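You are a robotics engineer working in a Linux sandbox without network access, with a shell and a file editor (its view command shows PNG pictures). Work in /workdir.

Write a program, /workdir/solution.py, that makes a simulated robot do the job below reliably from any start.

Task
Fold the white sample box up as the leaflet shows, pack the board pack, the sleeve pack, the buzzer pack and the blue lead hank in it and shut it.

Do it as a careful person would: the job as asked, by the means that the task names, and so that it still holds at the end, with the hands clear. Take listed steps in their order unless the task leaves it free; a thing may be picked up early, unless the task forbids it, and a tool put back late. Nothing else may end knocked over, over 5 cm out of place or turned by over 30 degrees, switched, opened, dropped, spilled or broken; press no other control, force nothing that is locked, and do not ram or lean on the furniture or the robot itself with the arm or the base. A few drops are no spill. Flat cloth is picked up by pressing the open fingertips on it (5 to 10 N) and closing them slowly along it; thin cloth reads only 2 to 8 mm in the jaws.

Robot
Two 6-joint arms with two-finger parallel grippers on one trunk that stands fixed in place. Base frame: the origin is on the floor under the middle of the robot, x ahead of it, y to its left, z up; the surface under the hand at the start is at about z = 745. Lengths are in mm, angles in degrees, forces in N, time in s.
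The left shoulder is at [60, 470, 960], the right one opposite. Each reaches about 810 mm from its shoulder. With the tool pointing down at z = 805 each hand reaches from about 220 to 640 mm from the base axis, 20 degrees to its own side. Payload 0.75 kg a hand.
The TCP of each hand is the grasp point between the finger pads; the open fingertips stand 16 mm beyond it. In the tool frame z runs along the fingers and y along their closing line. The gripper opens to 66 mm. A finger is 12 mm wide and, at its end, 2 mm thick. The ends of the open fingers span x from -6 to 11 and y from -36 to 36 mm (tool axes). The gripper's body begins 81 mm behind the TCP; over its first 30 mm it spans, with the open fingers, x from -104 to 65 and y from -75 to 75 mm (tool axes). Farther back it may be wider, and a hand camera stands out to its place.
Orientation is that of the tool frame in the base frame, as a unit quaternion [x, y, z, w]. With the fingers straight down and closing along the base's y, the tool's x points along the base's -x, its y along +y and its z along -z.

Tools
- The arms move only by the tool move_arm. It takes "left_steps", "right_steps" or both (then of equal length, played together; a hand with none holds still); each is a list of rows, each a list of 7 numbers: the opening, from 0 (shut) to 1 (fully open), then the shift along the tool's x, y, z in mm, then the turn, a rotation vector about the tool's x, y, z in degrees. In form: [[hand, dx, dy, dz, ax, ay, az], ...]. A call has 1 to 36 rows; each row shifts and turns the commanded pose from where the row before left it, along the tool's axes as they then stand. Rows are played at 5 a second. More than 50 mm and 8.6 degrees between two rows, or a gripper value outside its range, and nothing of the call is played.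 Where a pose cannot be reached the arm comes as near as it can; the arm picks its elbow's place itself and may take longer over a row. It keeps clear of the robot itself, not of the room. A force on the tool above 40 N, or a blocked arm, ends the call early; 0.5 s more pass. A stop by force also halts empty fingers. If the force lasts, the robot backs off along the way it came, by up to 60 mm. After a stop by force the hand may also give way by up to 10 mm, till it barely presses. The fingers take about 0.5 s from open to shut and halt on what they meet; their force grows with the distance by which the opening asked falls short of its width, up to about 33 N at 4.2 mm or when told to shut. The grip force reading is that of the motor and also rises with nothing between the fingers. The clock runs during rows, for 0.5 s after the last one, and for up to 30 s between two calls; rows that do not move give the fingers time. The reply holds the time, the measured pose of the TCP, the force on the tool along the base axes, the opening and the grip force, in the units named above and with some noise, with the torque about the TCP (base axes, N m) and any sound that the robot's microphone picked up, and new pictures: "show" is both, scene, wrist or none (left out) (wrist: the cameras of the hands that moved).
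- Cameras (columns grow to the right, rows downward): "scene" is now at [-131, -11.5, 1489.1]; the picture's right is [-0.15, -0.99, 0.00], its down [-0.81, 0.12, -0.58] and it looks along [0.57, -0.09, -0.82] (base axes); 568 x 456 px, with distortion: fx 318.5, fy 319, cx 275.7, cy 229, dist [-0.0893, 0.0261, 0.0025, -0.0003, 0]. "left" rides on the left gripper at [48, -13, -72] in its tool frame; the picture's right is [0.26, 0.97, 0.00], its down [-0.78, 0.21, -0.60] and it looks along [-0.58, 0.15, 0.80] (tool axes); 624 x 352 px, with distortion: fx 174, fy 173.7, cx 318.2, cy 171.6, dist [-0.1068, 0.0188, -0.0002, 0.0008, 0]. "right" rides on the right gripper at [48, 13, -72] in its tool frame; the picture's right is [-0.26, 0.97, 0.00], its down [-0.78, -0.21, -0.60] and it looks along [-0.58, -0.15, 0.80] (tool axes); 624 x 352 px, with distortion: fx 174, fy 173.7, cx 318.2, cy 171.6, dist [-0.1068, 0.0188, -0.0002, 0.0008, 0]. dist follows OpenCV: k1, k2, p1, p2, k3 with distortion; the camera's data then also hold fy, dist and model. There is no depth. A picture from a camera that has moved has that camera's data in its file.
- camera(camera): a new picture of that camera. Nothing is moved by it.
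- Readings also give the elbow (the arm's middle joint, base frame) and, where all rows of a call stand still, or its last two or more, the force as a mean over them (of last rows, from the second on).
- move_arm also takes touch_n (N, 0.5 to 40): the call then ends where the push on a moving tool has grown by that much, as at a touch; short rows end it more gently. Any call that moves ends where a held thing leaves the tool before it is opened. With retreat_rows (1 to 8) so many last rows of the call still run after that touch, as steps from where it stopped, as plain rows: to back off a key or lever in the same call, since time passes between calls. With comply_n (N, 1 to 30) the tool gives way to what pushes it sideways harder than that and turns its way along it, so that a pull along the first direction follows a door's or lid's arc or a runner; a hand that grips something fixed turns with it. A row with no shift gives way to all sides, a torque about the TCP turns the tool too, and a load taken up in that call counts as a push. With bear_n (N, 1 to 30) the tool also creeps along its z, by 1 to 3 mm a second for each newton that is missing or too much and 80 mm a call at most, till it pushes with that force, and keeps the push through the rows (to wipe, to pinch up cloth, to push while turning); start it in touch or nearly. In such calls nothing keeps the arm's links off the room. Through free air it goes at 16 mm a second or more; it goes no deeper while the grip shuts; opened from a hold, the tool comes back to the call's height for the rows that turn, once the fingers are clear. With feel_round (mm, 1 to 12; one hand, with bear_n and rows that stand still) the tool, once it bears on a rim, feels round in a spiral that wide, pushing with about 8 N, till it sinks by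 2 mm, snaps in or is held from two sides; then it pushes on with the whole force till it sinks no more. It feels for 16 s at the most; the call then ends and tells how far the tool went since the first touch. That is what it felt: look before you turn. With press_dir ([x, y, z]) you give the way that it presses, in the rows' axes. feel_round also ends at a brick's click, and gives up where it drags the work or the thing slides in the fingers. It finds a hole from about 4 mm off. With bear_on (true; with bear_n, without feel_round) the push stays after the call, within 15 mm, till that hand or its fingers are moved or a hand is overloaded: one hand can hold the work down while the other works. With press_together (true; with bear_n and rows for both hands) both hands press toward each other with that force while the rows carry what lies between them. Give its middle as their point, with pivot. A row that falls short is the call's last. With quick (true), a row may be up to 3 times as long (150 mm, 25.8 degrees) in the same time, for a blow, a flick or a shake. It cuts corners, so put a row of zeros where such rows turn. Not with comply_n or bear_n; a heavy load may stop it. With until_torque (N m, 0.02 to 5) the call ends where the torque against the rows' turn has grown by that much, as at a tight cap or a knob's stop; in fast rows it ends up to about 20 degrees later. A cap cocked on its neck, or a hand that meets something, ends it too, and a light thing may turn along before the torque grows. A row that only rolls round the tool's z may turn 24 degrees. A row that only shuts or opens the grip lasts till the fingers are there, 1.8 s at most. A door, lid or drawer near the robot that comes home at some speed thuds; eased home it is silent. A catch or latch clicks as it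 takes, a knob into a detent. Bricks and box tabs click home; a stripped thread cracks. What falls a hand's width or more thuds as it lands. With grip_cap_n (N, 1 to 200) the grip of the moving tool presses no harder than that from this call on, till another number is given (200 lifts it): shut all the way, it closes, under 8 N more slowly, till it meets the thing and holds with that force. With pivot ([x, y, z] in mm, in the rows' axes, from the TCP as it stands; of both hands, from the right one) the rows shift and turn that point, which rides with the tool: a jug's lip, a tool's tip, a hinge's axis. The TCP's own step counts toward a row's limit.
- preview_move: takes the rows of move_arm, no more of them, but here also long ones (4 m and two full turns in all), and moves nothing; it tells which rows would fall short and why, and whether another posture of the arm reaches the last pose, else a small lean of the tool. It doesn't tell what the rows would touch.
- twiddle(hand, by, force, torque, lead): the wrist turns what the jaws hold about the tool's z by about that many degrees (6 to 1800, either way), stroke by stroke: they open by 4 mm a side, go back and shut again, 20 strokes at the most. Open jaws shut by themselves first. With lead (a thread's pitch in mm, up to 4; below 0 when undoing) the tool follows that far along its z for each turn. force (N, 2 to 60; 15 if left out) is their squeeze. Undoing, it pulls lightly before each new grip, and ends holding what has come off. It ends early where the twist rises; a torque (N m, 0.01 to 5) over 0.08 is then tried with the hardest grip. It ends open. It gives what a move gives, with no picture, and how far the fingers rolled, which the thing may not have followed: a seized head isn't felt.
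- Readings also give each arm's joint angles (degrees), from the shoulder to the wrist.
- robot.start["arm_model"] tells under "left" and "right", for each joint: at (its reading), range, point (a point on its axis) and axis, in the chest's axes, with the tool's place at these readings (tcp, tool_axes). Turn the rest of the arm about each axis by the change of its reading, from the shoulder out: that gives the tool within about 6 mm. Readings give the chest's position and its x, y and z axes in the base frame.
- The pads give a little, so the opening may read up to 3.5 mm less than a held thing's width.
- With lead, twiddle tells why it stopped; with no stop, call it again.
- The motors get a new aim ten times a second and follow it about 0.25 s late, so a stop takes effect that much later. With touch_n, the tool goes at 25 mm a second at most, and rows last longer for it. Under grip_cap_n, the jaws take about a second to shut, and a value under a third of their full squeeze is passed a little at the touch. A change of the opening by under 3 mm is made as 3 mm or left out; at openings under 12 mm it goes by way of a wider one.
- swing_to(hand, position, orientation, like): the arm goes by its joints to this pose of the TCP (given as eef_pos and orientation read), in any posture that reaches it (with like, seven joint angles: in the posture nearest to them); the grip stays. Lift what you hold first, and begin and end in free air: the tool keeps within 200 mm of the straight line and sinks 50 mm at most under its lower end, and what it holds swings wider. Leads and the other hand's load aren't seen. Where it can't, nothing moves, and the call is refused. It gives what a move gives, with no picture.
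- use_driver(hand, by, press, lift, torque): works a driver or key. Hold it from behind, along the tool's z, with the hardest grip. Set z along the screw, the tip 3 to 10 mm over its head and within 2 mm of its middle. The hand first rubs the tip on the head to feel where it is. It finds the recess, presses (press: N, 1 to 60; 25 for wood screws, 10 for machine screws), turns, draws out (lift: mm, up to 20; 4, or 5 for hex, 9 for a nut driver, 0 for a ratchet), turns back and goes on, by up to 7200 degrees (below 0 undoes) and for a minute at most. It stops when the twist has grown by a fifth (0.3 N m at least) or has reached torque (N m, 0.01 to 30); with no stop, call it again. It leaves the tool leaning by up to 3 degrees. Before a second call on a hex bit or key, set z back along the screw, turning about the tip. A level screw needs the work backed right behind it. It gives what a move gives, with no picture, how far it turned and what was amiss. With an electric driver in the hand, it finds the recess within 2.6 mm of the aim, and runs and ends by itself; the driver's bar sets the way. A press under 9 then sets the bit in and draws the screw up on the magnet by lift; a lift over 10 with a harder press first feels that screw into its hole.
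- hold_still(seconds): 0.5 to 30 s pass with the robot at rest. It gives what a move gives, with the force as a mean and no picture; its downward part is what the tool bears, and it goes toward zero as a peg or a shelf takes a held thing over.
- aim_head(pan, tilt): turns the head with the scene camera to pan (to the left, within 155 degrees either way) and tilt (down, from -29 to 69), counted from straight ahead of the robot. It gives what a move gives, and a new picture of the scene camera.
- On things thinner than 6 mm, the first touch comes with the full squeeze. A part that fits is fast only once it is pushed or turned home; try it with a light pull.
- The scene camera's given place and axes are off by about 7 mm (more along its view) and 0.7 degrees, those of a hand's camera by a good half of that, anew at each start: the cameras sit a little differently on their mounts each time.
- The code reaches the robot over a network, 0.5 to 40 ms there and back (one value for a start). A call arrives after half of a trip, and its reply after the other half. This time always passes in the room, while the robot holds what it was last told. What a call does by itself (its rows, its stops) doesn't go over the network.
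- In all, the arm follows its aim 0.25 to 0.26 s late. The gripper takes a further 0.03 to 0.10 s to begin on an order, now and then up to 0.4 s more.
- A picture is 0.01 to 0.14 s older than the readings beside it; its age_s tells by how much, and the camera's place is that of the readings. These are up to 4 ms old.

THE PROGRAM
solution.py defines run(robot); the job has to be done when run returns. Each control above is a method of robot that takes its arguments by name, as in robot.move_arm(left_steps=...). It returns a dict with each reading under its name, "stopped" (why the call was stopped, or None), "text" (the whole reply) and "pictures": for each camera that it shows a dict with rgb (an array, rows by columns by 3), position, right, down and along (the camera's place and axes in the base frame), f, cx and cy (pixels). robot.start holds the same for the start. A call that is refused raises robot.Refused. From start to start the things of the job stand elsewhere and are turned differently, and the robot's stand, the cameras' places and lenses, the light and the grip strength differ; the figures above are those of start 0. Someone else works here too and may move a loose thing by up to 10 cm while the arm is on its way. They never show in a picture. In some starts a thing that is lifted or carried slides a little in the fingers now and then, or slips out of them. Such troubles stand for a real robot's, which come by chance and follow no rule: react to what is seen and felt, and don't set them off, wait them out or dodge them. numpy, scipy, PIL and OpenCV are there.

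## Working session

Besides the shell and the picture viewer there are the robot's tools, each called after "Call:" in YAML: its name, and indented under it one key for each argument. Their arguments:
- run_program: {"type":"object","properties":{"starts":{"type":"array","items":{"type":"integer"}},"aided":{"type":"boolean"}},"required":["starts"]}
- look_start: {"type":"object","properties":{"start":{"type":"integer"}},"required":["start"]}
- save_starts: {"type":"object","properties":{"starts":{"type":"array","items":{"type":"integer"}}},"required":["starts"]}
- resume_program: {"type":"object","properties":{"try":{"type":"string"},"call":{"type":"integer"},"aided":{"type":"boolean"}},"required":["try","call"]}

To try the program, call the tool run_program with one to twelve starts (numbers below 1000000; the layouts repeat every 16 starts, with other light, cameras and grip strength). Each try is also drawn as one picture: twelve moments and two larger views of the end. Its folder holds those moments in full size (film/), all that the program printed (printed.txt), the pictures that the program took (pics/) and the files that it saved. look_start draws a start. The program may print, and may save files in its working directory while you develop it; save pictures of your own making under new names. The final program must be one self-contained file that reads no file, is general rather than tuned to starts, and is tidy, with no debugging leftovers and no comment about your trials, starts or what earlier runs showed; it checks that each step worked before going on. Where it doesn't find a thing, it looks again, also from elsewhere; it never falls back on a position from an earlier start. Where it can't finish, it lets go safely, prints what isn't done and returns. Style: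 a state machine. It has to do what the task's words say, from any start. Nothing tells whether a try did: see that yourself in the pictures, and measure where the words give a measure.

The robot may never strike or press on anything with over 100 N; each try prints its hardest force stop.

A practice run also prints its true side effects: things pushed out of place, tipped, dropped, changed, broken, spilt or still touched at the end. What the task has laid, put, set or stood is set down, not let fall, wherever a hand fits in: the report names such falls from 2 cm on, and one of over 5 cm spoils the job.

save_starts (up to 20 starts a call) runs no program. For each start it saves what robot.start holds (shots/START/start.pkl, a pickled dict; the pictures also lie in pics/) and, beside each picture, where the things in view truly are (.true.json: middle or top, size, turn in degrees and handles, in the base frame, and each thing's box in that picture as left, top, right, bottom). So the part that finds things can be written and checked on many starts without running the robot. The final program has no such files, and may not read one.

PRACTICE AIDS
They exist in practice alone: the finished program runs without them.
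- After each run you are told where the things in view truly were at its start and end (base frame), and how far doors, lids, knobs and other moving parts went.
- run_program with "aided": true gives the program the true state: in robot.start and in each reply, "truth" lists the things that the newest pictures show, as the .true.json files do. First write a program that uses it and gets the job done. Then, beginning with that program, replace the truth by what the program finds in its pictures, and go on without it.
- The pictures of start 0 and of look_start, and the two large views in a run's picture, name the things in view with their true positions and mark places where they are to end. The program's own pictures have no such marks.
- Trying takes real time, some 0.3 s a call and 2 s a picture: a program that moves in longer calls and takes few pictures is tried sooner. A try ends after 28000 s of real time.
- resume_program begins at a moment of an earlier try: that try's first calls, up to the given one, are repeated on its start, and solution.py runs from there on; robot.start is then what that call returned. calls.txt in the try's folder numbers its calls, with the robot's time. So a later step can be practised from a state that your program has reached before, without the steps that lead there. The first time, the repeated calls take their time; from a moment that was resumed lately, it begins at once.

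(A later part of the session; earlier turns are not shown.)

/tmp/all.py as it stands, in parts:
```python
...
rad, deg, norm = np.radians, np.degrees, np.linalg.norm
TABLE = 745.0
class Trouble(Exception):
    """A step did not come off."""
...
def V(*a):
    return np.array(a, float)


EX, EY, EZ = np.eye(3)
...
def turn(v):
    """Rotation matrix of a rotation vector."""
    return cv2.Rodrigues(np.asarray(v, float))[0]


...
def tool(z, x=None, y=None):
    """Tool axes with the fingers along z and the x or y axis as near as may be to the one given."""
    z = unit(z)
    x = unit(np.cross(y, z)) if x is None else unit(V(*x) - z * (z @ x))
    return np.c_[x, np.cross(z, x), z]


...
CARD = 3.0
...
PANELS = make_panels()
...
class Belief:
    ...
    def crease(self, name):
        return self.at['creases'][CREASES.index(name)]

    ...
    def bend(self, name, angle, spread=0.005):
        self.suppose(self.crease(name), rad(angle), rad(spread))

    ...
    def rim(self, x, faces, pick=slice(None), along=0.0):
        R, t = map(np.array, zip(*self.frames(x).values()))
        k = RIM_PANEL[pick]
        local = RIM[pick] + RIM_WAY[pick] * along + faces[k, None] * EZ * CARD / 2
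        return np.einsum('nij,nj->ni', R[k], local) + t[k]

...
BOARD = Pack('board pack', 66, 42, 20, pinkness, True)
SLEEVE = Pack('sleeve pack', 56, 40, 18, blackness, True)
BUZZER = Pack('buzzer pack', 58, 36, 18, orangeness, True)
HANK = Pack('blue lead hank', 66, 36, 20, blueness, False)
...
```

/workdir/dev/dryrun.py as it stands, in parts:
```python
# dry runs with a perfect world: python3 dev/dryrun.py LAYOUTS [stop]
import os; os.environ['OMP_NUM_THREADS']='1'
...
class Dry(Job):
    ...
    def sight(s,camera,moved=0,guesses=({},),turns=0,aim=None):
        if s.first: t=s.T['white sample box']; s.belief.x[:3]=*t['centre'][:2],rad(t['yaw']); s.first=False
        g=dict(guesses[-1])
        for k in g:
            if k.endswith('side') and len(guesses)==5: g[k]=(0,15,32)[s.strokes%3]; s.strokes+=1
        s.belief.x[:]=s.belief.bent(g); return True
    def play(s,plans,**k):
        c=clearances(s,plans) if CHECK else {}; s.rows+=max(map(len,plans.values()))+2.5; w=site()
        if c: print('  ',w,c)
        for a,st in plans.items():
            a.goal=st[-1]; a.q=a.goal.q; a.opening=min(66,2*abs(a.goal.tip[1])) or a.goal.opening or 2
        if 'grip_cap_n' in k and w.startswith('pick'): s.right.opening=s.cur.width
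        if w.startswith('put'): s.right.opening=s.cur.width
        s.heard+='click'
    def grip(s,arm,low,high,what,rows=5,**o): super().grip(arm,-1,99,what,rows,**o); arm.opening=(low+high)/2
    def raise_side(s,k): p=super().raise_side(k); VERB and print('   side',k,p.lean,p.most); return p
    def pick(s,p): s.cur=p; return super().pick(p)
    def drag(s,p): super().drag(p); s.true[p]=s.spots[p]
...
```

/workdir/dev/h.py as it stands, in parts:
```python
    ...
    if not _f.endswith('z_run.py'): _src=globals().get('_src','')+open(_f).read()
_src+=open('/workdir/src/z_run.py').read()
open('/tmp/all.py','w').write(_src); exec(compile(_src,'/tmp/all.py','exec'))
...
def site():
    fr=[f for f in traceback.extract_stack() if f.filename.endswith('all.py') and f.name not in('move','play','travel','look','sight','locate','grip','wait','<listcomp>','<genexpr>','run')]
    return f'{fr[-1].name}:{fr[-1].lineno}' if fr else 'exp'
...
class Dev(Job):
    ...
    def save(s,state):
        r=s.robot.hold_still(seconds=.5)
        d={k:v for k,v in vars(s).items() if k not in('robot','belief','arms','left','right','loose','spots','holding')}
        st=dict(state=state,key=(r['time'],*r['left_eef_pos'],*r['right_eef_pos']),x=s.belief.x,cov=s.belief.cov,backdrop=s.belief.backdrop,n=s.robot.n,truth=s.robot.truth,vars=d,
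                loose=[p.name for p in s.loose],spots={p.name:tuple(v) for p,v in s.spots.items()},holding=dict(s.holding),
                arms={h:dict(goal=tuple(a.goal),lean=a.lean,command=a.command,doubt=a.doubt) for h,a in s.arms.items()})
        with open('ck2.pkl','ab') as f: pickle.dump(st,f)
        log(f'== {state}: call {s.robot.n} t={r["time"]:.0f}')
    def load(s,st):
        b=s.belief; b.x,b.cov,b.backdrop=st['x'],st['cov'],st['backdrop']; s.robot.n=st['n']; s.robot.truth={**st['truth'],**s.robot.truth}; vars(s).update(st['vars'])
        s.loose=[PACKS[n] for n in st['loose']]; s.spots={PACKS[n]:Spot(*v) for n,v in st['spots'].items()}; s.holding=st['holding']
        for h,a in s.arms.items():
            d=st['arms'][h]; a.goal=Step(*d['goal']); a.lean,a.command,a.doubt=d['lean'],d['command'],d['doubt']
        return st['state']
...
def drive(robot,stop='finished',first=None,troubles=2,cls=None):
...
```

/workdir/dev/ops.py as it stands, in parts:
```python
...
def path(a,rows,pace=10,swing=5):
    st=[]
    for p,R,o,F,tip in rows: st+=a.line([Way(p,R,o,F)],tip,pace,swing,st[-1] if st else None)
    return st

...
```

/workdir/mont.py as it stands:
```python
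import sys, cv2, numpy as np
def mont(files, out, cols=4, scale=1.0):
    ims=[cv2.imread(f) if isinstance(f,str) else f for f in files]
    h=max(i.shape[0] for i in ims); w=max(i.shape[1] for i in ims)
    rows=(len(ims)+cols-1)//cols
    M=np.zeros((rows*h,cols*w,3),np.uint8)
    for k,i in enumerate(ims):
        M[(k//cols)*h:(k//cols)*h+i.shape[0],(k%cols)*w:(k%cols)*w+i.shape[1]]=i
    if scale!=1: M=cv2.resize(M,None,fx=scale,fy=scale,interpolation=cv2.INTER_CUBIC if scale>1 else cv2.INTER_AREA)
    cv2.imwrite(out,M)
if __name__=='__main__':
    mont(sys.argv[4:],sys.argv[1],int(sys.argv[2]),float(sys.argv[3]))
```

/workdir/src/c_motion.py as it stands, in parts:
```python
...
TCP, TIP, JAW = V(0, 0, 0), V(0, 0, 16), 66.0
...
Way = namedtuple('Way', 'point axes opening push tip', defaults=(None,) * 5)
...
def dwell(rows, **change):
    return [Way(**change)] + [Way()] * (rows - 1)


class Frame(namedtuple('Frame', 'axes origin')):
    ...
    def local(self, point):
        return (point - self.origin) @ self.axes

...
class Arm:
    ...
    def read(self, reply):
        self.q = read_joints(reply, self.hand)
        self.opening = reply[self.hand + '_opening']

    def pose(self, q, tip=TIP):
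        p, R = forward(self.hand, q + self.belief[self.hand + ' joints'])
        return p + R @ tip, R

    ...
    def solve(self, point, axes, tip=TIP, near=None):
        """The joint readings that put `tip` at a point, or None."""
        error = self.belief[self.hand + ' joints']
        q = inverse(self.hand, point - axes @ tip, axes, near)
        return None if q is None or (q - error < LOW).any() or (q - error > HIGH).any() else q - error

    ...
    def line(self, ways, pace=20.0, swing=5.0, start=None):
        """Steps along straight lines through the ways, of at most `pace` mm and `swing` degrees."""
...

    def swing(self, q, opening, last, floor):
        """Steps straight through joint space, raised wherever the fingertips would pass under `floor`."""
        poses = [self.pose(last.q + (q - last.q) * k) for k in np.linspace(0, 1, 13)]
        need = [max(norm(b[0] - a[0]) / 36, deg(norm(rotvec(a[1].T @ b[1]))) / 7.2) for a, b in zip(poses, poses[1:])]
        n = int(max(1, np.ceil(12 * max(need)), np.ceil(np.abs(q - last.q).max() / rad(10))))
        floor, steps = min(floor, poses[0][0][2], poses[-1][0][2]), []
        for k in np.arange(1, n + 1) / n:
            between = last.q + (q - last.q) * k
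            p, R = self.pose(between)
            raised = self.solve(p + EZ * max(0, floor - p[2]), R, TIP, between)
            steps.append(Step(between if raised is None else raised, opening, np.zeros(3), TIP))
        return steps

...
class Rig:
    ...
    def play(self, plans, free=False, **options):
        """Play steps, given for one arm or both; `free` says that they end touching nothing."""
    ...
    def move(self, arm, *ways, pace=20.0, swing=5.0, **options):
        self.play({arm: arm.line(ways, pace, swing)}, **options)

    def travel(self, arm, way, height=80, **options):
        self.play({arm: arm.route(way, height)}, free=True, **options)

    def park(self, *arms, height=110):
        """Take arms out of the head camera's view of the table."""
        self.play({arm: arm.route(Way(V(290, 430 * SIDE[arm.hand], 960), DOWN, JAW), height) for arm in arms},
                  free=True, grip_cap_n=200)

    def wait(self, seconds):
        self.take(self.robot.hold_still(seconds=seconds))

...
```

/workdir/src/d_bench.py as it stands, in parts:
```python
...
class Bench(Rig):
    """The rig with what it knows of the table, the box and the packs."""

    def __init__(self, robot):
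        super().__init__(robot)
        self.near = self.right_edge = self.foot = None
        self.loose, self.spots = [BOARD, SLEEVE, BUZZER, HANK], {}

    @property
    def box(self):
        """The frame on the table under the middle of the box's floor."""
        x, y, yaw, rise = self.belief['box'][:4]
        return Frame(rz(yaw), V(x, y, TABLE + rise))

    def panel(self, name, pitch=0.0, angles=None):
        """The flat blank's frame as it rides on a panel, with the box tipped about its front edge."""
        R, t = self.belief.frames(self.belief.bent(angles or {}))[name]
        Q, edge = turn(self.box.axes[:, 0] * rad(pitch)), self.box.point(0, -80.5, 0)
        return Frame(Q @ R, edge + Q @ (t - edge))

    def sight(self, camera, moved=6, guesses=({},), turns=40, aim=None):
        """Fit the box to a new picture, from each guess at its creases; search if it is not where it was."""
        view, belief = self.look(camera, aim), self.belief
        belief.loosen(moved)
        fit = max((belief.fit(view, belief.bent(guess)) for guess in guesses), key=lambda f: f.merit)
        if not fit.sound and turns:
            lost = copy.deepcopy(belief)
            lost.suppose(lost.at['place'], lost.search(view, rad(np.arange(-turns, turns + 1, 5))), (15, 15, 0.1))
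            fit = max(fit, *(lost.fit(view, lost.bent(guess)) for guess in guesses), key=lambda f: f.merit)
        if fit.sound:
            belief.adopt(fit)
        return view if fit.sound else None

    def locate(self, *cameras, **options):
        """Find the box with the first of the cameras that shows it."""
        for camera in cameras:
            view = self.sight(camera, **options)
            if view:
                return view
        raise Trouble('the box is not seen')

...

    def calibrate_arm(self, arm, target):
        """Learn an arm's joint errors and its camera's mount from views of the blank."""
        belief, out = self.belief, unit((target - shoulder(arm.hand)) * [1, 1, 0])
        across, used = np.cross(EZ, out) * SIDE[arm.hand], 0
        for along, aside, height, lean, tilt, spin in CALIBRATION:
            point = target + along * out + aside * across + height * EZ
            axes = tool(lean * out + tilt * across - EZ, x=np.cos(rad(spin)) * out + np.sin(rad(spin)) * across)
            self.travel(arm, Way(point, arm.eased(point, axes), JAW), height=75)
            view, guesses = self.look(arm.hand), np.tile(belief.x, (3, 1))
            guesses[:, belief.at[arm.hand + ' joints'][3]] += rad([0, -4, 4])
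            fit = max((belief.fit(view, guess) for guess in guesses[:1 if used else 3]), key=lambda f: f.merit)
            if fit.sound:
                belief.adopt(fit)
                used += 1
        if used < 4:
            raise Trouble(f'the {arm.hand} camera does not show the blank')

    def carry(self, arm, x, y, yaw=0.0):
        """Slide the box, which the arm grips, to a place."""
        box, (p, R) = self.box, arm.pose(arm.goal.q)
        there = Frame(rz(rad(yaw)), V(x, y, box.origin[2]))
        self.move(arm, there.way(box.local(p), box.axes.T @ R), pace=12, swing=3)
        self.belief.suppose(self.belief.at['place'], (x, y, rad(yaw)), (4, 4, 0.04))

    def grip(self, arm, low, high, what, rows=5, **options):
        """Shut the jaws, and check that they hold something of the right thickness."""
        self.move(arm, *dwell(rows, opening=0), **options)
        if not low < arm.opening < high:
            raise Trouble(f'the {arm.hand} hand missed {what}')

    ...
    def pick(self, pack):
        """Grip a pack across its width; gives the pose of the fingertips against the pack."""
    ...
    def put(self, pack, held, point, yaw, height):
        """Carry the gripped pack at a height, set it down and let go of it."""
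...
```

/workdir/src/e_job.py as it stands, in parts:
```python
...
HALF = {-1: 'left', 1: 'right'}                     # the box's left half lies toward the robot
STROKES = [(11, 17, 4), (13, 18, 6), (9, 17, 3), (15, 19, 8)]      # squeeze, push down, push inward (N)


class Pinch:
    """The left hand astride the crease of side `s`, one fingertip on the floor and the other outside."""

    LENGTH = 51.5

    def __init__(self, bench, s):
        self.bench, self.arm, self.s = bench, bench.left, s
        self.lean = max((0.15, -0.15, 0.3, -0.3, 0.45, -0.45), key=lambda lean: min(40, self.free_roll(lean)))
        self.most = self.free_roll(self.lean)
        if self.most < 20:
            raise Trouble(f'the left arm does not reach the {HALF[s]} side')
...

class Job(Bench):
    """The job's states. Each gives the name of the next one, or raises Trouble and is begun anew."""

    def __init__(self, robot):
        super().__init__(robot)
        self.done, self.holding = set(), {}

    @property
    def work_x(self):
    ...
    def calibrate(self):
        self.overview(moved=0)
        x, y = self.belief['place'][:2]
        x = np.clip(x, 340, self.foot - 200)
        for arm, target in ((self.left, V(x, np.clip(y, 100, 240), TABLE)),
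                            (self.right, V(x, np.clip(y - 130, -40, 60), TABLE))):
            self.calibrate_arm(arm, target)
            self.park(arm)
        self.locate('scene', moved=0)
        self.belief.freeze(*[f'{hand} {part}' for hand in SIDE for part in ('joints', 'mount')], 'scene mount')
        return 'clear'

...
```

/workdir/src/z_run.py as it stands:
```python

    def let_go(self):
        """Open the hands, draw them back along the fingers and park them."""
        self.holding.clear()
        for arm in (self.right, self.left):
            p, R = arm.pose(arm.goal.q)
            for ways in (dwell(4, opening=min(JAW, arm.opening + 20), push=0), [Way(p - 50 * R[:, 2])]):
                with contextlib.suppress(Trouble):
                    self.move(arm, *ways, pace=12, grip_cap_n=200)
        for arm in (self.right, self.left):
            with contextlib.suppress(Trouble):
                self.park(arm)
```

View /workdir/runs/038_start9/film.png

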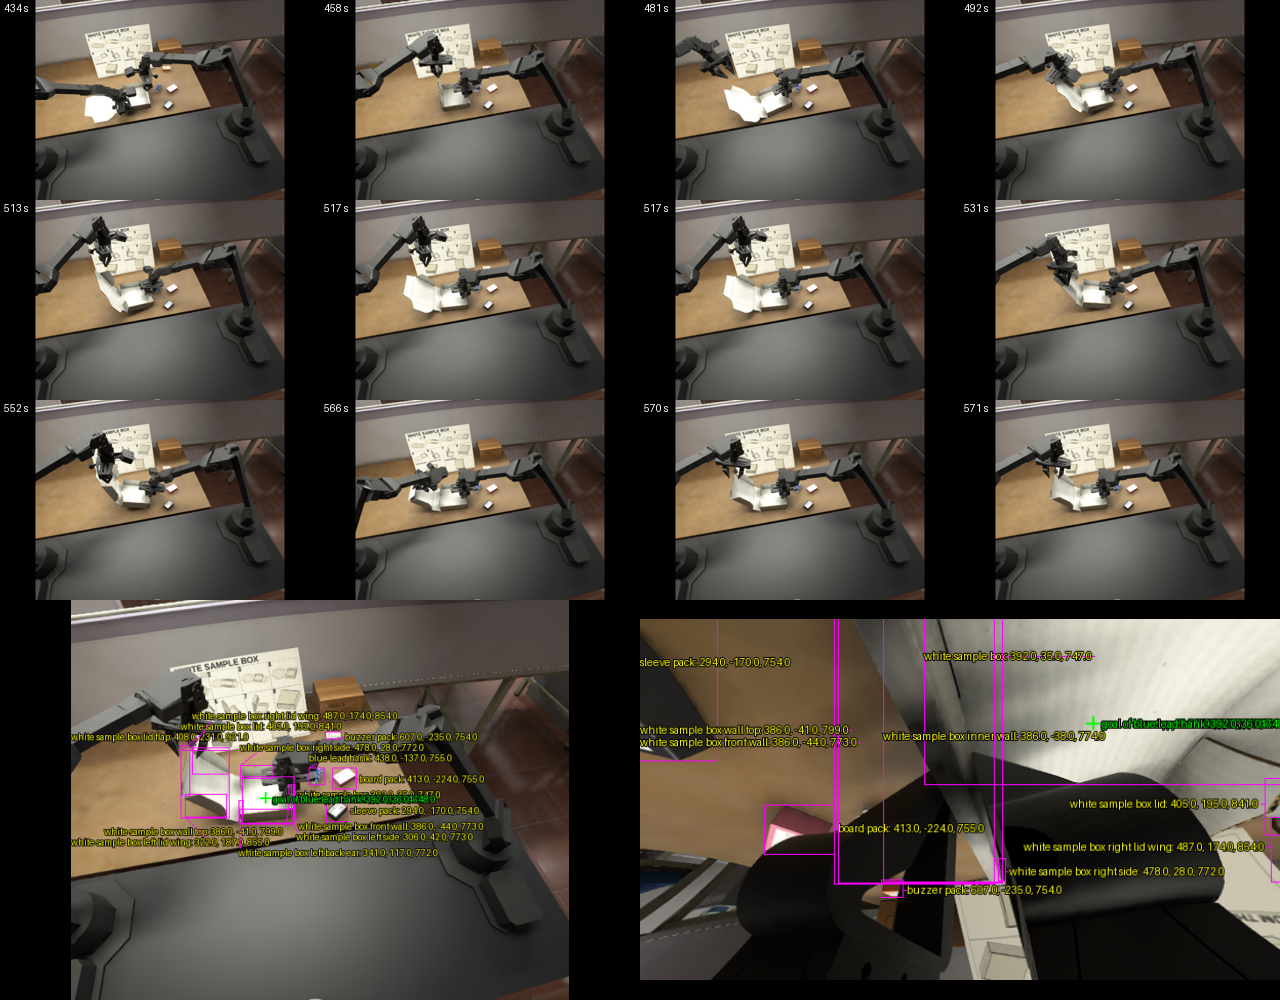

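```bash
cd /workdir && python3 - <<'EOF'
import re
p='src/d_bench.py'; s=open(p).read()
s=s.replace('''    def sight(self, camera, moved=6,''','''    @property
    def headroom(self):
        """The height at which fingertips pass over all of the box."""
        return max(80, self.belief.rim(self.belief.x, np.ones(len(PANELS)))[:, 2].max() - TABLE + 35)

    def sight(self, camera, moved=6,''')
s=s.replace('''    def calibrate_arm(self''','''    def approach(self, arm, way, height=80, **options):
        """Go to a way that is clear of the box, and look from there."""
        aimed = self.box.origin
        self.travel(arm, way, height)
        self.locate(arm.hand, 'scene', **options)
        if norm(self.box.origin - aimed) > 20:
            raise Trouble('the box has moved')

    def calibrate_arm(self''')
open(p,'w').write(s)
p='src/c_motion.py'; s=open(p).read()
s=s.replace('''    def swing(self, q, opening''','''    def follows(self, ways):
        """Whether the arm can go through the ways once it is at the first."""
        q = self.solve(ways[0].point, ways[0].axes)
        with contextlib.suppress(Trouble):
            return q is not None and bool(self.line(ways, start=self.goal._replace(q=q)))
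        return False

    def swing(self, q, opening''')
open(p,'w').write(s)
p='src/e_job.py'; s=open(p).read()
s=s.replace('''STROKES = [''','''END = {-1: 'front', 1: 'back'}
STROKES = [''')
s=s.replace('''class Job(Bench):''','''def leaning(angle):
    """Tool axes with the jaws closing across the front wall, and the fingers leant toward the lid."""
    return tool((0, np.sin(rad(angle)), -np.cos(rad(angle))), x=-EX)


class Job(Bench):''')
s+='''
    # ------------------------------------------------------------ holding the box

    def hold_side(self):
        """The left hand grips the side that faces the robot."""
        if self.holding.get(self.left) != 'side':
            self.approach(self.left, self.box.way((-88, 52, 74), tool((0, -.5, -1), x=EY), 44), self.headroom)
            self.move(self.left, self.box.way((-88, 28, 26)), pace=10)
            self.grip(self.left, 0.8, 5, 'the left side', grip_cap_n=200)
            self.move(self.left, self.box.way((-86.5, 28, 26)))
            self.holding[self.left] = 'side'

    def at_front(self, pitch=0.0, height=20, opening=None):
        return self.panel('floor', pitch).way((0, -75.7, height), tool((.2, 0, -1), x=-EX), opening)

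    def hold_front(self):
        """The right hand grips the finished front wall, and the left hand lets go."""
        if self.holding.get(self.right) != 'front':
            self.approach(self.right, self.at_front(height=80, opening=40))
            self.move(self.right, self.at_front(), pace=12)
            self.grip(self.right, 6, 12, 'the front wall', grip_cap_n=200)
            self.holding[self.right] = 'front'
        self.release(self.left)

    def pin(self):
        """The right hand presses the blank's front end on the table."""
        if self.holding.get(self.right) != 'end':
            self.bring(self.work_x, 200)
            self.release(self.left)
            self.approach(self.right, self.box.way((-15, -195, 70), tool((.25, .8, -1), y=(1, -.2, 0)), 60))
            self.move(self.right, self.box.way((-15, -180, 14)), Way(), free=True)
            self.move(self.right, self.box.way((-15, -180, 5)), Way(push=-10 * EZ), pace=4)
            self.holding[self.right] = 'end'

    def release(self, arm):
        """Let go of the box and draw the hand back along its fingers."""
        if self.holding.pop(arm, None):
            p, R = arm.pose(arm.goal.q)
            self.move(arm, *dwell(4, opening=max(30, arm.opening), push=0), Way(p - 70 * R[:, 2]), pace=14)

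    def bring(self, x, y):
        """Find the box, and slide it to a place by its side unless it is about there."""
        self.locate('scene', 'left', 'right')
        if norm(self.box.origin[:2] - (x, y)) > 22 or abs(self.belief['place'][2]) > rad(7):
            self.hold_side()
            self.carry(self.left, x, y)
            self.locate('left', 'scene')

    @contextlib.contextmanager
    def tipped(self, pitch):
        """While the right hand tips the box forward, which raises the lid's end to the left hand."""
        ways = [self.at_front(angle) for angle in np.linspace(0, pitch, 7)]
        self.move(self.right, *ways)
        try:
            yield
        finally:
            self.release(self.left)
            if norm(self.right.pose(self.right.goal.q)[0] - ways[0].point) > 2:
                self.move(self.right, *ways[::-1])

    # ------------------------------------------------------------ squaring the sides, and the ears

    def push_over(self, s):
        """Lay a side over inward with one fingertip and keep it there, so that it springs back to upright."""
        arm, tip = self.left, V(0, s * JAW / 2, 16)

        def way(angle, force=0.0, toward=None):
            a, b, lean = rad(angle), rad(toward or angle), rad(13.8) * np.clip((angle - 70) / 50, 0, 1)
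            point = s * (86.5 + 36 * np.cos(a) + 1.5 * np.sin(a)), 10, 1.5 + 36 * np.sin(a) - 1.5 * np.cos(a)
            return self.box.way(point, tool((s * np.sin(lean), -.1, -np.cos(lean)), y=EX), JAW,
                                force * V(-s * np.sin(b), 0, np.cos(b)), tip)

        above = self.box.way((s * 112, 10, 75), tool((0, -.1, -1), y=EX), JAW, 0, tip)
        self.approach(arm, above, 75)
        self.move(arm, self.box.way((s * 122, 10, 55), tip=tip), self.box.way((s * 122, 10, 30), tip=tip), pace=12)
        self.move(arm, way(70), *[way(angle, angle / 35) for angle in range(80, 131, 10)], way(140, 5),
                  way(153, 9, 160), *[way(153, 14, 165)] * 3, pace=6)
        self.wait(22)
        self.move(arm, *[way(angle) for angle in range(150, 79, -10)], above, pace=10)

    def square(self):
        self.pin()
        for s in (1, -1):
            side, ears = HALF[s] + ' side', [f'{HALF[s]} {end} ear' for end in END.values()]
            for _ in range(3):
                if self.belief.angle(side) < 86:
                    self.push_over(s)
                    self.belief.bend(side, 90, 5)
                    for ear in ears:
                        self.belief.bend(ear, -28, 12)
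                    self.locate('left', 'scene', moved=10)
            if self.belief.angle(side) < 84:
                raise Trouble(f'the {side} does not stay upright')
        return 'ears'

    def fold_ear(self, s, e):
        """Grip an ear by its faces and twist it well past square about its upright crease."""
        arm, ear = self.left, f'{HALF[s]} {END[e]} ear'

        def way(angle, flip, height=28, opening=None):
            out = V(-s * np.sin(rad(angle)), e * np.cos(rad(angle)), 0)
            point = V(86.5 * s, 75.8 * e, height) + out * (37.5 + 5.5 * flip)
            return self.box.way(point, tool(-EZ, x=flip * out), opening)

        flips = [flip for flip in (-1, 1) if arm.follows([way(angle, flip) for angle in range(-15, 156, 10)])]
        if not flips:
            raise Trouble(f'the left arm does not reach the {ear}')
        flip = flips[0]
        self.approach(arm, way(-10, flip, 75, 56), 75)
        self.move(arm, way(-10, flip), pace=12)
        self.grip(arm, 0.8, 5, 'the ' + ear, grip_cap_n=200)
        self.move(arm, *[way(angle, flip) for angle in np.linspace(0, 147, 20)], swing=8)
        self.wait(12)
        held = arm.opening > 0.8
        self.move(arm, *[way(angle, flip) for angle in np.linspace(147, 88, 9)], *dwell(3, opening=20),
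                  way(88, flip, 75), swing=8)
        if not held:
            raise Trouble(f'the {ear} slipped out')
        self.belief.bend(ear, 87)
        self.belief.bend(HALF[s] + ' side', 89.5, 1.5)
        self.done.add(ear)

    def ears(self):
        self.pin()
        for e in (1, -1):
            for s in (1, -1):
                if f'{HALF[s]} {END[e]} ear' not in self.done:
                    self.fold_ear(s, e)
        self.release(self.right)
        return 'front'

    # ------------------------------------------------------------ the front wall

    def see_front(self):
        for name, spread in (('front', 15), ('top', 10), ('inner', 10)):
            self.belief.bend(name, 0, spread)
        self.locate('right', 'scene', guesses=[{'front': 42}, {'front': 0}, {'front': 50, 'top': 45, 'inner': 55},
                                               {'front': 90, 'top': 80, 'inner': 100}])
        return self.belief.angle('front')

    def front(self):
        """The left hand lifts the blank so that the right fingers get under its front end and push the wall up."""
        left, right = self.left, self.right
        self.hold_side()
        self.carry(left, self.work_x, 130)
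        self.approach(right, self.box.way((-10, -215, 60), leaning(40), 0))
        box, (p, R) = self.box, left.pose(left.goal.q)
        self.move(right, box.way((-10, -202, 14)), Way(), free=True)
        self.move(left, Way(p + 30 * EZ, turn(box.axes[:, 0] * rad(-5)) @ R), pace=8)
        self.move(right, box.way((-10, -182, 10)), pace=8)
        self.play({right: right.line([box.way((-10, -170, 18)), box.way((-5, -150, 30))], pace=4),
                   left: left.line([Way(p, R)], pace=4)})
        self.move(right, box.way((0, -125, 36)), box.way((10, -105, 40)), box.way((10, -83, 40), push=3 * EY),
                  box.way((10, -200, 40), push=0), box.way((10, -215, 95)), pace=8)
        if self.see_front() < 25:
            raise Trouble('the front wall does not come up')
        return 'roll'

    def roll(self):
        """One finger keeps the front wall up while the other turns the inner wall over and down."""
        arm = self.right
        self.hold_side()
        self.carry(self.left, self.work_x, 25)
        self.approach(arm, self.box.way((10, -205, 95), leaning(40), 0), 95)
        box = self.box

        def way(angle, radius, lean, opening, force=4):
            a = rad(angle)
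            normal = V(0, np.cos(a), -np.sin(a))
            point = V(10, -76 + radius * np.sin(a), 52 + radius * np.cos(a)) - 4.5 * normal
            return box.way(point, leaning(lean), opening, force * normal, V(0, opening / 2, 16))

        self.move(arm, box.way((10, -200, 42)), box.way((10, -160, 40)), box.way((10, -125, 30)),
                  box.way((10, -83, 40)), pace=10)
        self.move(arm, way(0, 15, 40, 0), way(15, 30, 40, 0), way(35, 36, 30, 0), way(60, 36, 20, 20),
                  way(75, 36, 12, 40), way(90, 36, 8, 50), pace=8)
        self.move(arm, way(105, 36, 4, 50, 5), way(120, 36, 0, 47, 6), way(135, 36, 0, 40, 7), pace=8)
        self.move(arm, way(150, 36, 0, 30, 5), way(165, 36, 0, 20, 2), box.way((10, -75.8, 17), None, 0, 0), *dwell(3),
                  pace=8)
        doubled = 6 < arm.opening < 12
        if doubled:
            self.move(arm, box.way((10, -75.8, 8), push=-16 * EZ), *dwell(2), pace=3)
        self.move(arm, Way(push=0), *dwell(4, opening=16), *dwell(3, opening=25), box.way((10, -75.8, 90)))
        if not doubled:
            raise Trouble('the inner wall does not come down')
        for name, angle in (('front', 90), ('top', 80), ('inner', 100)):
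            self.belief.bend(name, angle)
        return 'lock'

    def lock(self):
        """Press on the wall's top till the inner wall's two tabs have clicked into their slots."""
        arm = self.right
        self.hold_side()
        self.approach(arm, self.box.way((10, -74, 75), tool((0, .1, -1), x=-EY), JAW), 75)
        self.move(arm, self.box.way((10, -74, 56)), pace=5)
        for force in (6, 12, 18, 24):
            if self.heard.count('click') < 2:
                self.move(arm, *dwell(3, push=-force * EZ))
        self.move(arm, Way(push=0), self.box.way((10, -74, 90)))
        if self.heard.count('click') < 2:
            raise Trouble('the inner wall does not lock')
        return 'back'

    # ------------------------------------------------------------ the back wall, the wings and the flap

    def see_lid(self, *cameras, **options):
        self.belief.bend('back', self.belief.angle('back'), 5)
        self.belief.bend('lid', self.belief.angle('lid'), 4)
        self.locate(*cameras, **options)

    def at_flap(self, off=0.0, pitch=0.0, opening=None, **angles):
        return self.panel('flap', pitch, angles).way((0, 296 + off, 0), tool(-EY, x=-EX), opening)

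    def back(self):
        """The left hand takes the lid by its flap and raises it with the back wall."""
        left, right = self.left, self.right
        self.hold_front()
        self.carry(right, 389, 25)
        self.travel(left, self.at_flap(55, 30, JAW, back=-2, lid=-1), 140)
        with self.tipped(30):
            self.move(left, self.at_flap(0, 30, back=-2, lid=-1))
            self.holding[left] = 'flap'
            self.grip(left, 0.8, 5, 'the flap', 6)
            stages = [(30 * max(0, 1 - 2 * k), -2 + 90 * k, -1 + 9 * min(1, 3 * k)) for k in np.linspace(0, 1, 22)]
            self.play({left: left.line([self.at_flap(0, pitch, back=back, lid=lid) for pitch, back, lid in stages], 30, 7),
                       right: right.line([self.at_front(pitch) for pitch, _, _ in stages], 30, 7)})
            self.wait(10)
            self.move(left, *[self.at_flap(back=88 - 44 * k, lid=8 + 5 * k) for k in np.linspace(0, 1, 10)], pace=30)
        self.belief.bend('back', 43)
        self.belief.bend('lid', 10)
        self.see_lid('scene', 'left', guesses=[{}, {'back': 20}, {'back': 0, 'lid': 0}])
        if self.belief.angle('back') < 30:
            raise Trouble('the back wall does not stay up')
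        return 'wings'

    def fold_wing(self, s):
        """Grip a wing from the lid's end and twist it well past square."""
        arm, wing = self.left, HALF[s] + ' wing'
        fingers = V(-s * np.sin(rad(20)), -np.cos(rad(20)), 0)

        def way(angle, off=0.0, opening=None):
            frame = self.panel(wing, 20, {wing: angle})
            return frame.way(V(s * 113, 242, 0) - off * fingers, tool(fingers, x=-s * EX), opening)

        self.carry(self.right, *((365, 30, 18) if s > 0 else (389, 30, -5)))
        self.see_lid('scene', 'right')
        self.travel(arm, way(0, 50, JAW), 240)
        with self.tipped(20):
            self.move(arm, way(0))
            self.holding[arm] = wing
            self.grip(arm, 0.8, 5, 'the ' + wing, 6)
            self.move(arm, *[way(angle) for angle in np.linspace(0, 155, 22)], swing=8)
            self.wait(15)
            self.move(arm, *[way(angle) for angle in np.linspace(155, 90, 9)], swing=8)
        self.belief.bend(wing, 87, 8)
        self.see_lid('scene', 'left', guesses=[{wing: angle} for angle in (87, 45, 0)])
        if self.belief.angle(wing) < 75:
            raise Trouble(f'the {wing} does not stay in')
        self.done.add(wing)

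    def wings(self):
        self.hold_front()
        for s in (1, -1):
            if HALF[s] + ' wing' not in self.done:
                self.fold_wing(s)
        return 'flap'

    def flap(self):
        arm, back = self.left, self.belief.angle('back')
        self.hold_front()
        self.travel(arm, self.at_flap(52, opening=JAW), 250)
        self.move(arm, self.at_flap(2))
        self.holding[arm] = 'flap'
        self.grip(arm, 0.8, 5, 'the flap', 6)
        self.move(arm, *[self.at_flap(2, back=back - 12 * k, flap=110 * k) for k in np.linspace(0, 1, 16)], swing=8)
        self.move(arm, *[self.at_flap(2, back=back - 12 * k, flap=55 + 55 * k) for k in np.linspace(1, 0, 9)], swing=8)
        self.release(arm)
        self.belief.bend('flap', 53, 8)
        self.see_lid('scene', 'left', guesses=[{'flap': angle} for angle in (53, 0)])
        if self.belief.angle('flap') < 35:
            raise Trouble('the flap does not stay in')
        return 'fill'

    # ------------------------------------------------------------ packing and shutting

    def fill(self):
        self.locate('scene', 'right')
        if norm(self.box.origin[:2] - (self.work_x, -10)) > 22 or abs(self.belief['place'][2]) > rad(7):
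            self.hold_front()
            self.carry(self.right, self.work_x, -10)
        self.release(self.right)
        self.park(self.left, height=self.headroom)
        while self.loose:
            pack = self.loose[0]
            held = self.pick(pack)
            self.put(pack, held, self.box.point(*BERTHS[pack], CARD), self.belief['place'][2], 66)
            self.loose.remove(pack)
            self.locate('right', 'scene')
        return 'shut'

    def behind_lid(self, back, lid, on_lid=0.0, on_wall=0.0, off=0.0):
        """The left hand's way with one fingertip behind the back wall and the other behind the lid."""
        box, angles = self.box, {'back': back, 'lid': lid}
        wall, top = self.panel('back', angles=angles), self.panel('lid', angles=angles)
        low = box.local(wall.point(0, 111, -CARD / 2))
        high = min((box.local(top.point(0, y, -CARD / 2)) for y in np.arange(170, 200, 0.5)),
                   key=lambda point: abs(norm(point - low) - JAW))
        axes = leaning(max(28, deg(np.arctan2(low[1] - high[1], high[2] - low[2]))) - 90)
        return box.way(high + axes[:, 1] * JAW / 2 - off * axes[:, 2], axes, JAW,
                       on_lid * top.axes[:, 2] @ box.axes - on_wall * EY)

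    def astride(self, upper, lower, forward=0.0, down=0.0):
        """The right hand's way with one fingertip on the lid and the other before the flap."""
        upper, lower = V(0, *upper), V(0, *lower)
        gap = upper - lower
        return self.box.way((upper + lower) / 2, leaning(deg(np.arctan2(gap[2], gap[1]))), min(JAW, norm(gap)),
                            (0, forward, -down))

    def shut(self):
        """The left hand brings the lid over, the right hand tucks the flap in and presses the lid down."""
        left, right, astride, behind = self.left, self.right, self.astride, self.behind_lid
        self.approach(right, self.box.way((0, -110, 75), leaning(45), 0), 75)
        self.move(right, self.box.way((0, -90, 38)), self.box.way((0, -82, 38)), pace=10)
        self.see_lid('scene', 'right', moved=3)
        box, back, lid = self.box, self.belief.angle('back'), self.belief.angle('lid')
        start = behind(back, lid, off=70)
        self.travel(left, start._replace(point=start.point + 60 * box.axes[:, 1]), 240)
        self.move(left, start, behind(back, lid, off=5), free=True)
        self.move(left, *[behind(back + (90 - back) * k, lid + (35 - lid) * k, 2 * k) for k in np.linspace(0, 1, 12)],
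                  *[behind(90, 35 + 31 * k, 3, 1.5 * (1 - k)) for k in np.linspace(0, 1, 10)])
        for name, angle in (('back', 90), ('lid', 66)):
            self.belief.bend(name, angle)
        self.move(right, box.way((0, -130, 42)), box.way((0, -135, 140), leaning(20)), astride((-38, 145), (-104, 145)),
                  astride((-38, 106), (-103, 95), 0, 1), pace=15)
        self.move(left, box.way((0, 85, 80), leaning(-45), JAW, 0), box.way((0, 100, 75), opening=0), Way(),
                  box.way((0, 90, 46)), box.way((0, 77, 46)), pace=8)
        self.move(right, astride((-35, 106), (-92, 95), 0, .5), astride((-33, 106), (-82, 92), 0, .5),
                  astride((-30, 106), (-74, 88), .5, .5), astride((-28, 106), (-66, 84), 1, .5),
                  astride((-28, 106), (-62, 81), 1.5, .5), pace=4)
        self.move(right, astride((-31, 96), (-63, 71), 1.5, 1), astride((-34, 84), (-66, 59), 1.5, 1), pace=4)
        self.move(right, astride((-36, 76), (-76, 60), 0, 1.5), astride((-40, 70), (-86, 64), 0, 2),
                  astride((-42, 54), (-88, 60), 0, 3), pace=4)
        self.wait(25)
        self.move(left, box.way((0, 140, 70)), pace=10)
        self.move(right, Way(push=0), box.way((0, -100, 120)), pace=10)
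        for name, angle in (('back', 89), ('lid', 92), ('flap', 88)):
            self.belief.bend(name, angle)
        return 'inspect'

    def inspect(self):
        self.park(self.left, self.right)
        self.wait(10)
        self.see_lid('scene', guesses=[{}, {'lid': 75}, {'back': 60, 'lid': 45, 'flap': 60}])
        if self.belief.angle('back') + self.belief.angle('lid') < 174:
            return 'shut'
        return 'finished'
'''
s=s.replace('''

class Pinch:''','''BERTHS = {BOARD: (38, 30), SLEEVE: (-38, 30), BUZZER: (38, -25), HANK: (-37, -25)}


class Pinch:''',1).replace("push inward (N)BERTHS","push inward (N)\nBERTHS")
open(p,'w').write(s)
p='src/z_run.py'; s=open(p).read()
s=s.replace("self.park(arm)","self.park(arm, height=self.headroom)")
open(p,'w').write(s)
p='dev/h.py'; s=open(p).read()
s=s.replace("holding=dict(s.holding)","holding={a.hand:v for a,v in s.holding.items()}").replace("s.holding=st['holding']","s.holding={s.arms[h]:v for h,v in st['holding'].items()}")
s=s.replace("'grip','wait',","'grip','wait','approach','see_lid',")
open(p,'w').write(s)
p='dev/dryrun.py'; s=open(p).read()
s=s.replace("g=dict(guesses[-1])","g=dict(guesses[-1 if any(k.endswith('side') for k in guesses[0]) else 0])")
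s=s.replace("        s.heard+='click'","        if w.startswith('roll') and not a.goal.opening: s.right.opening=8.3\n        s.heard+='click'")
open(p,'w').write(s)
EOF
sed -n 1,10p src/e_job.py; VERB=1 python3 dev/dryrun.py 2 finished square
```

```text
# ---------------------------------------------------------------- the job

HALF = {-1: 'left', 1: 'right'}                     # the box's left half lies toward the robot
END = {-1: 'front', 1: 'back'}
STROKES = [(11, 17, 4), (13, 18, 6), (9, 17, 3), (15, 19, 8)]      # squeeze, push down, push inward (N)
BERTHS = {BOARD: (38, 30), SLEEVE: (-38, 30), BUZZER: (38, -25), HANK: (-37, -25)}


class Pinch:
layout 2
   side -1 0.15 52
   side 1 -0.15 52
   pin:1161 {'r mount-table': 11}
   fold_ear:1241 {'l mount-r cam': 2}
   release:1168 {'r mount-table': 11}
   hold_front:1148 {'l mount-r rail': 7}
   shut:1457 {'l rail-flap': 11}
   shut:1458 {'l rail-flap': 1, 'l cam-lid': 1, 'l mount-lid': 3, 'l body-lid': 2, 'l rail-lid': 1, 'l mount-right wing': 1, 'l fore-flap': 2, 'l body-flap': 2}
   time 709.3
```

```bash
cd /workdir && sed -i "s/    def pick(s,p): s.cur=p/    def fold_ear(s,a,e): VERB and print('   ear',a,e); super().fold_ear(a,e)\n    def pick(s,p): s.cur=p/" dev/dryrun.py && VERB=1 python3 dev/dryrun.py 0,13,14,7 finished square | grep -v "shut:145[78]"
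```

```text
layout 0
   side 1 -0.15 52
   side -1 0.15 52
   pin:1161 {'r mount-table': 11}
   ear 1 1
   ear -1 1
   ear 1 -1
   ear -1 -1
   fold_ear:1241 {'l mount-r cam': 2}
   release:1168 {'r mount-table': 11}
   hold_front:1148 {'l mount-r rail': 7}
   time 714.3
layout 13
   side -1 0.15 52
   side 1 -0.15 52
   pin:1161 {'r mount-table': 11}
   ear 1 1
   ear -1 1
   ear 1 -1
   ear -1 -1
   fold_ear:1241 {'l mount-r cam': 2}
   release:1168 {'r mount-table': 11}
   hold_front:1148 {'l mount-r rail': 7}
   time 723.6
layout 14
   side -1 0.15 52
   side 1 -0.15 52
   pin:1161 {'r mount-table': 11}
   ear 1 1
   ear -1 1
   ear 1 -1
   ear -1 -1
   fold_ear:1241 {'l mount-r cam': 2}
   release:1168 {'r mount-table': 11}
   hold_front:1148 {'l mount-r rail': 7}
   time 690.0
layout 7
   side -1 0.15 36
   side 1 -0.15 52
   pin:1161 {'r mount-table': 11}
   ear 1 1
   ear -1 1
   ear 1 -1
   ear -1 -1
   fold_ear:1241 {'l mount-r cam': 2}
   release:1168 {'r mount-table': 11}
   hold_front:1148 {'l mount-r rail': 7}
   time 677.4
```

```bash
cd /workdir && python3 - <<'EOF'
p='src/e_job.py'; s=open(p).read()
s=s.replace('''        """The right hand grips the finished front wall, and the left hand lets go."""
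        if self''','''        """The left hand lets go, and the right hand grips the finished front wall."""
        self.release(self.left)
        if self''').replace('''            self.holding[self.right] = 'front'
        self.release(self.left)
''','''            self.holding[self.right] = 'front'
''').replace("(-15, -195, 70)","(0, -195, 70)").replace("(-15, -180,","(0, -180,")
open(p,'w').write(s)
EOF
VERB=1 python3 dev/dryrun.py 0,13 finished square | grep -v "shut:145[78]"
cat > solution.py <<'EOF'
import sys; sys.path.insert(0,'/workdir/dev')
from h import *
def run(robot): drive(robot,troubles=0)
EOF
```

```text
layout 0
   side 1 -0.15 52
   side -1 0.15 52
   pin:1161 {'r mount-table': 11}
   ear 1 1
   ear -1 1
   ear 1 -1
   ear -1 -1
   fold_ear:1241 {'l mount-r cam': 4}
   release:1168 {'r mount-table': 11}
   time 714.3
layout 13
   side -1 0.15 52
   side 1 -0.15 52
   pin:1161 {'r mount-table': 11}
   ear 1 1
   ear -1 1
   ear 1 -1
   ear -1 -1
   fold_ear:1241 {'l mount-r cam': 4}
   release:1168 {'r mount-table': 11}
   time 723.6
```

Call:
resume_program:
  try: "044_start2"
  call: 111
  aided: true

```text
start 2: the program ran to its end; ended at 489 s after 88 calls; force stops 0; side effects: none; picture: runs/045_start2/film.png
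truly, at the start (base frame, mm): white sample box middle [463.0, 227.0, 746.0], turned 8.0 degrees; board pack middle [607.0, -44.0, 755.0], turned -72.0 degrees; white sample box inside top [463.0, 229.0, 748.0], turned 8.0 degrees; sleeve pack middle [318.0, -6.0, 754.0], turned -167.0 degrees; buzzer pack middle [394.0, -221.0, 754.0], turned 146.0 degrees; blue lead hank middle [426.0, -139.0, 755.0], turned -144.0 degrees; white sample box left front ear middle [366.0, 107.0, 746.0], turned to -0.0 degrees (shut 90.0, open 0.0); white sample box left side middle [352.0, 211.0, 746.0], turned to 0.0 degrees (shut 90.0, open 0.0); white sample box front wall middle [477.0, 123.0, 746.0], turned to -0.0 degrees (shut 90.0, open 0.0); white sample box left back ear middle [338.0, 315.0, 746.0], turned to 0.0 degrees (shut 90.0, open 0.0); white sample box wall top middle [481.0, 94.0, 746.0], turned to -0.0 degrees (shut 90.0, open 0.0); white sample box inner wall middle [485.0, 66.0, 746.0], turned to -0.0 degrees (shut 90.0, open 0.0); white sample box back wall middle [448.0, 331.0, 746.0], turned to -0.0 degrees (shut 90.0, open 0.0); white sample box right front ear middle [588.0, 138.0, 746.0], turned to -0.0 degrees (shut 90.0, open 0.0); white sample box left lid wing middle [334.0, 418.0, 746.0], turned to 0.0 degrees (shut 90.0, open 0.0); white sample box right side middle [574.0, 242.0, 746.0], turned to 0.0 degrees (shut 90.0, open 0.0)
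truly, at the end (base frame, mm): white sample box middle [375.0, 21.0, 746.0], turned -1.0 degrees; board pack middle [339.0, -274.0, 755.0], turned 1.0 degrees; white sample box inside top [375.0, 23.0, 748.0], turned -1.0 degrees; sleeve pack middle [499.0, -204.0, 754.0], turned 174.0 degrees; buzzer pack middle [394.0, -221.0, 754.0], turned 146.0 degrees; blue lead hank middle [485.0, -268.0, 755.0], turned -179.0 degrees; white sample box lid flap middle [383.0, 321.0, 747.0], turned to 0.1 degrees (shut 90.0, open 0.0); white sample box left lid wing middle [279.0, 231.0, 747.0], turned to 0.0 degrees (shut 90.0, open 0.0); white sample box lid middle [381.0, 226.0, 747.0], turned to -0.0 degrees (shut 90.0, open 0.0); white sample box right lid wing middle [482.0, 226.0, 747.0], turned to 0.2 degrees (shut 90.0, open 0.0); white sample box left back ear middle [319.0, 101.0, 772.0], turned to 85.7 degrees (shut 90.0, open 0.0); white sample box back wall middle [378.0, 126.0, 747.0], turned to 0.0 degrees (shut 90.0, open 0.0); white sample box wall top middle [372.0, -90.0, 789.0], turned to 46.4 degrees (shut 90.0, open 0.0); white sample box inner wall middle [373.0, -66.0, 802.0], turned to 61.1 degrees (shut 90.0, open 0.0); white sample box right back ear middle [435.0, 97.0, 772.0], turned to 86.8 degrees (shut 90.0, open 0.0); white sample box front wall middle [373.0, -74.0, 766.0], turned to 50.5 degrees (shut 90.0, open 0.0)
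truly, parts that move: white sample box left front ear turns from 90 (shut) to 0 (open) degrees: -0 at the start, -62.2 to 141.6 on the way, 87.3 at the end; white sample box left side turns from 90 (shut) to 0 (open) degrees: 0 at the start, 0 to 155.7 on the way, 90 at the end; white sample box front wall turns from 90 (shut) to 0 (open) degrees: -0 at the start, -5.2 to 90 on the way, 50.5 at the end; white sample box left back ear turns from 90 (shut) to 0 (open) degrees: 0 at the start, -62.1 to 144.3 on the way, 85.7 at the end; white sample box wall top turns from 90 (shut) to 0 (open) degrees: -0 at the start, -0.2 to 92.7 on the way, 46.4 at the end; white sample box inner wall turns from 90 (shut) to 0 (open) degrees: -0 at the start, -0.1 to 110.5 on the way, 61.1 at the end; white sample box back wall turns from 90 (shut) to 0 (open) degrees: -0 at the start, -0.8 to 0.9 on the way, 0 at the end; white sample box right front ear turns from 90 (shut) to 0 (open) degrees: -0 at the start, -49.6 to 147.9 on the way, 88.3 at the end
TROUBLE in lock call 190: the box is not seen [1323, 813, 799]
ended at lock t 489 calls 199 real 198
```

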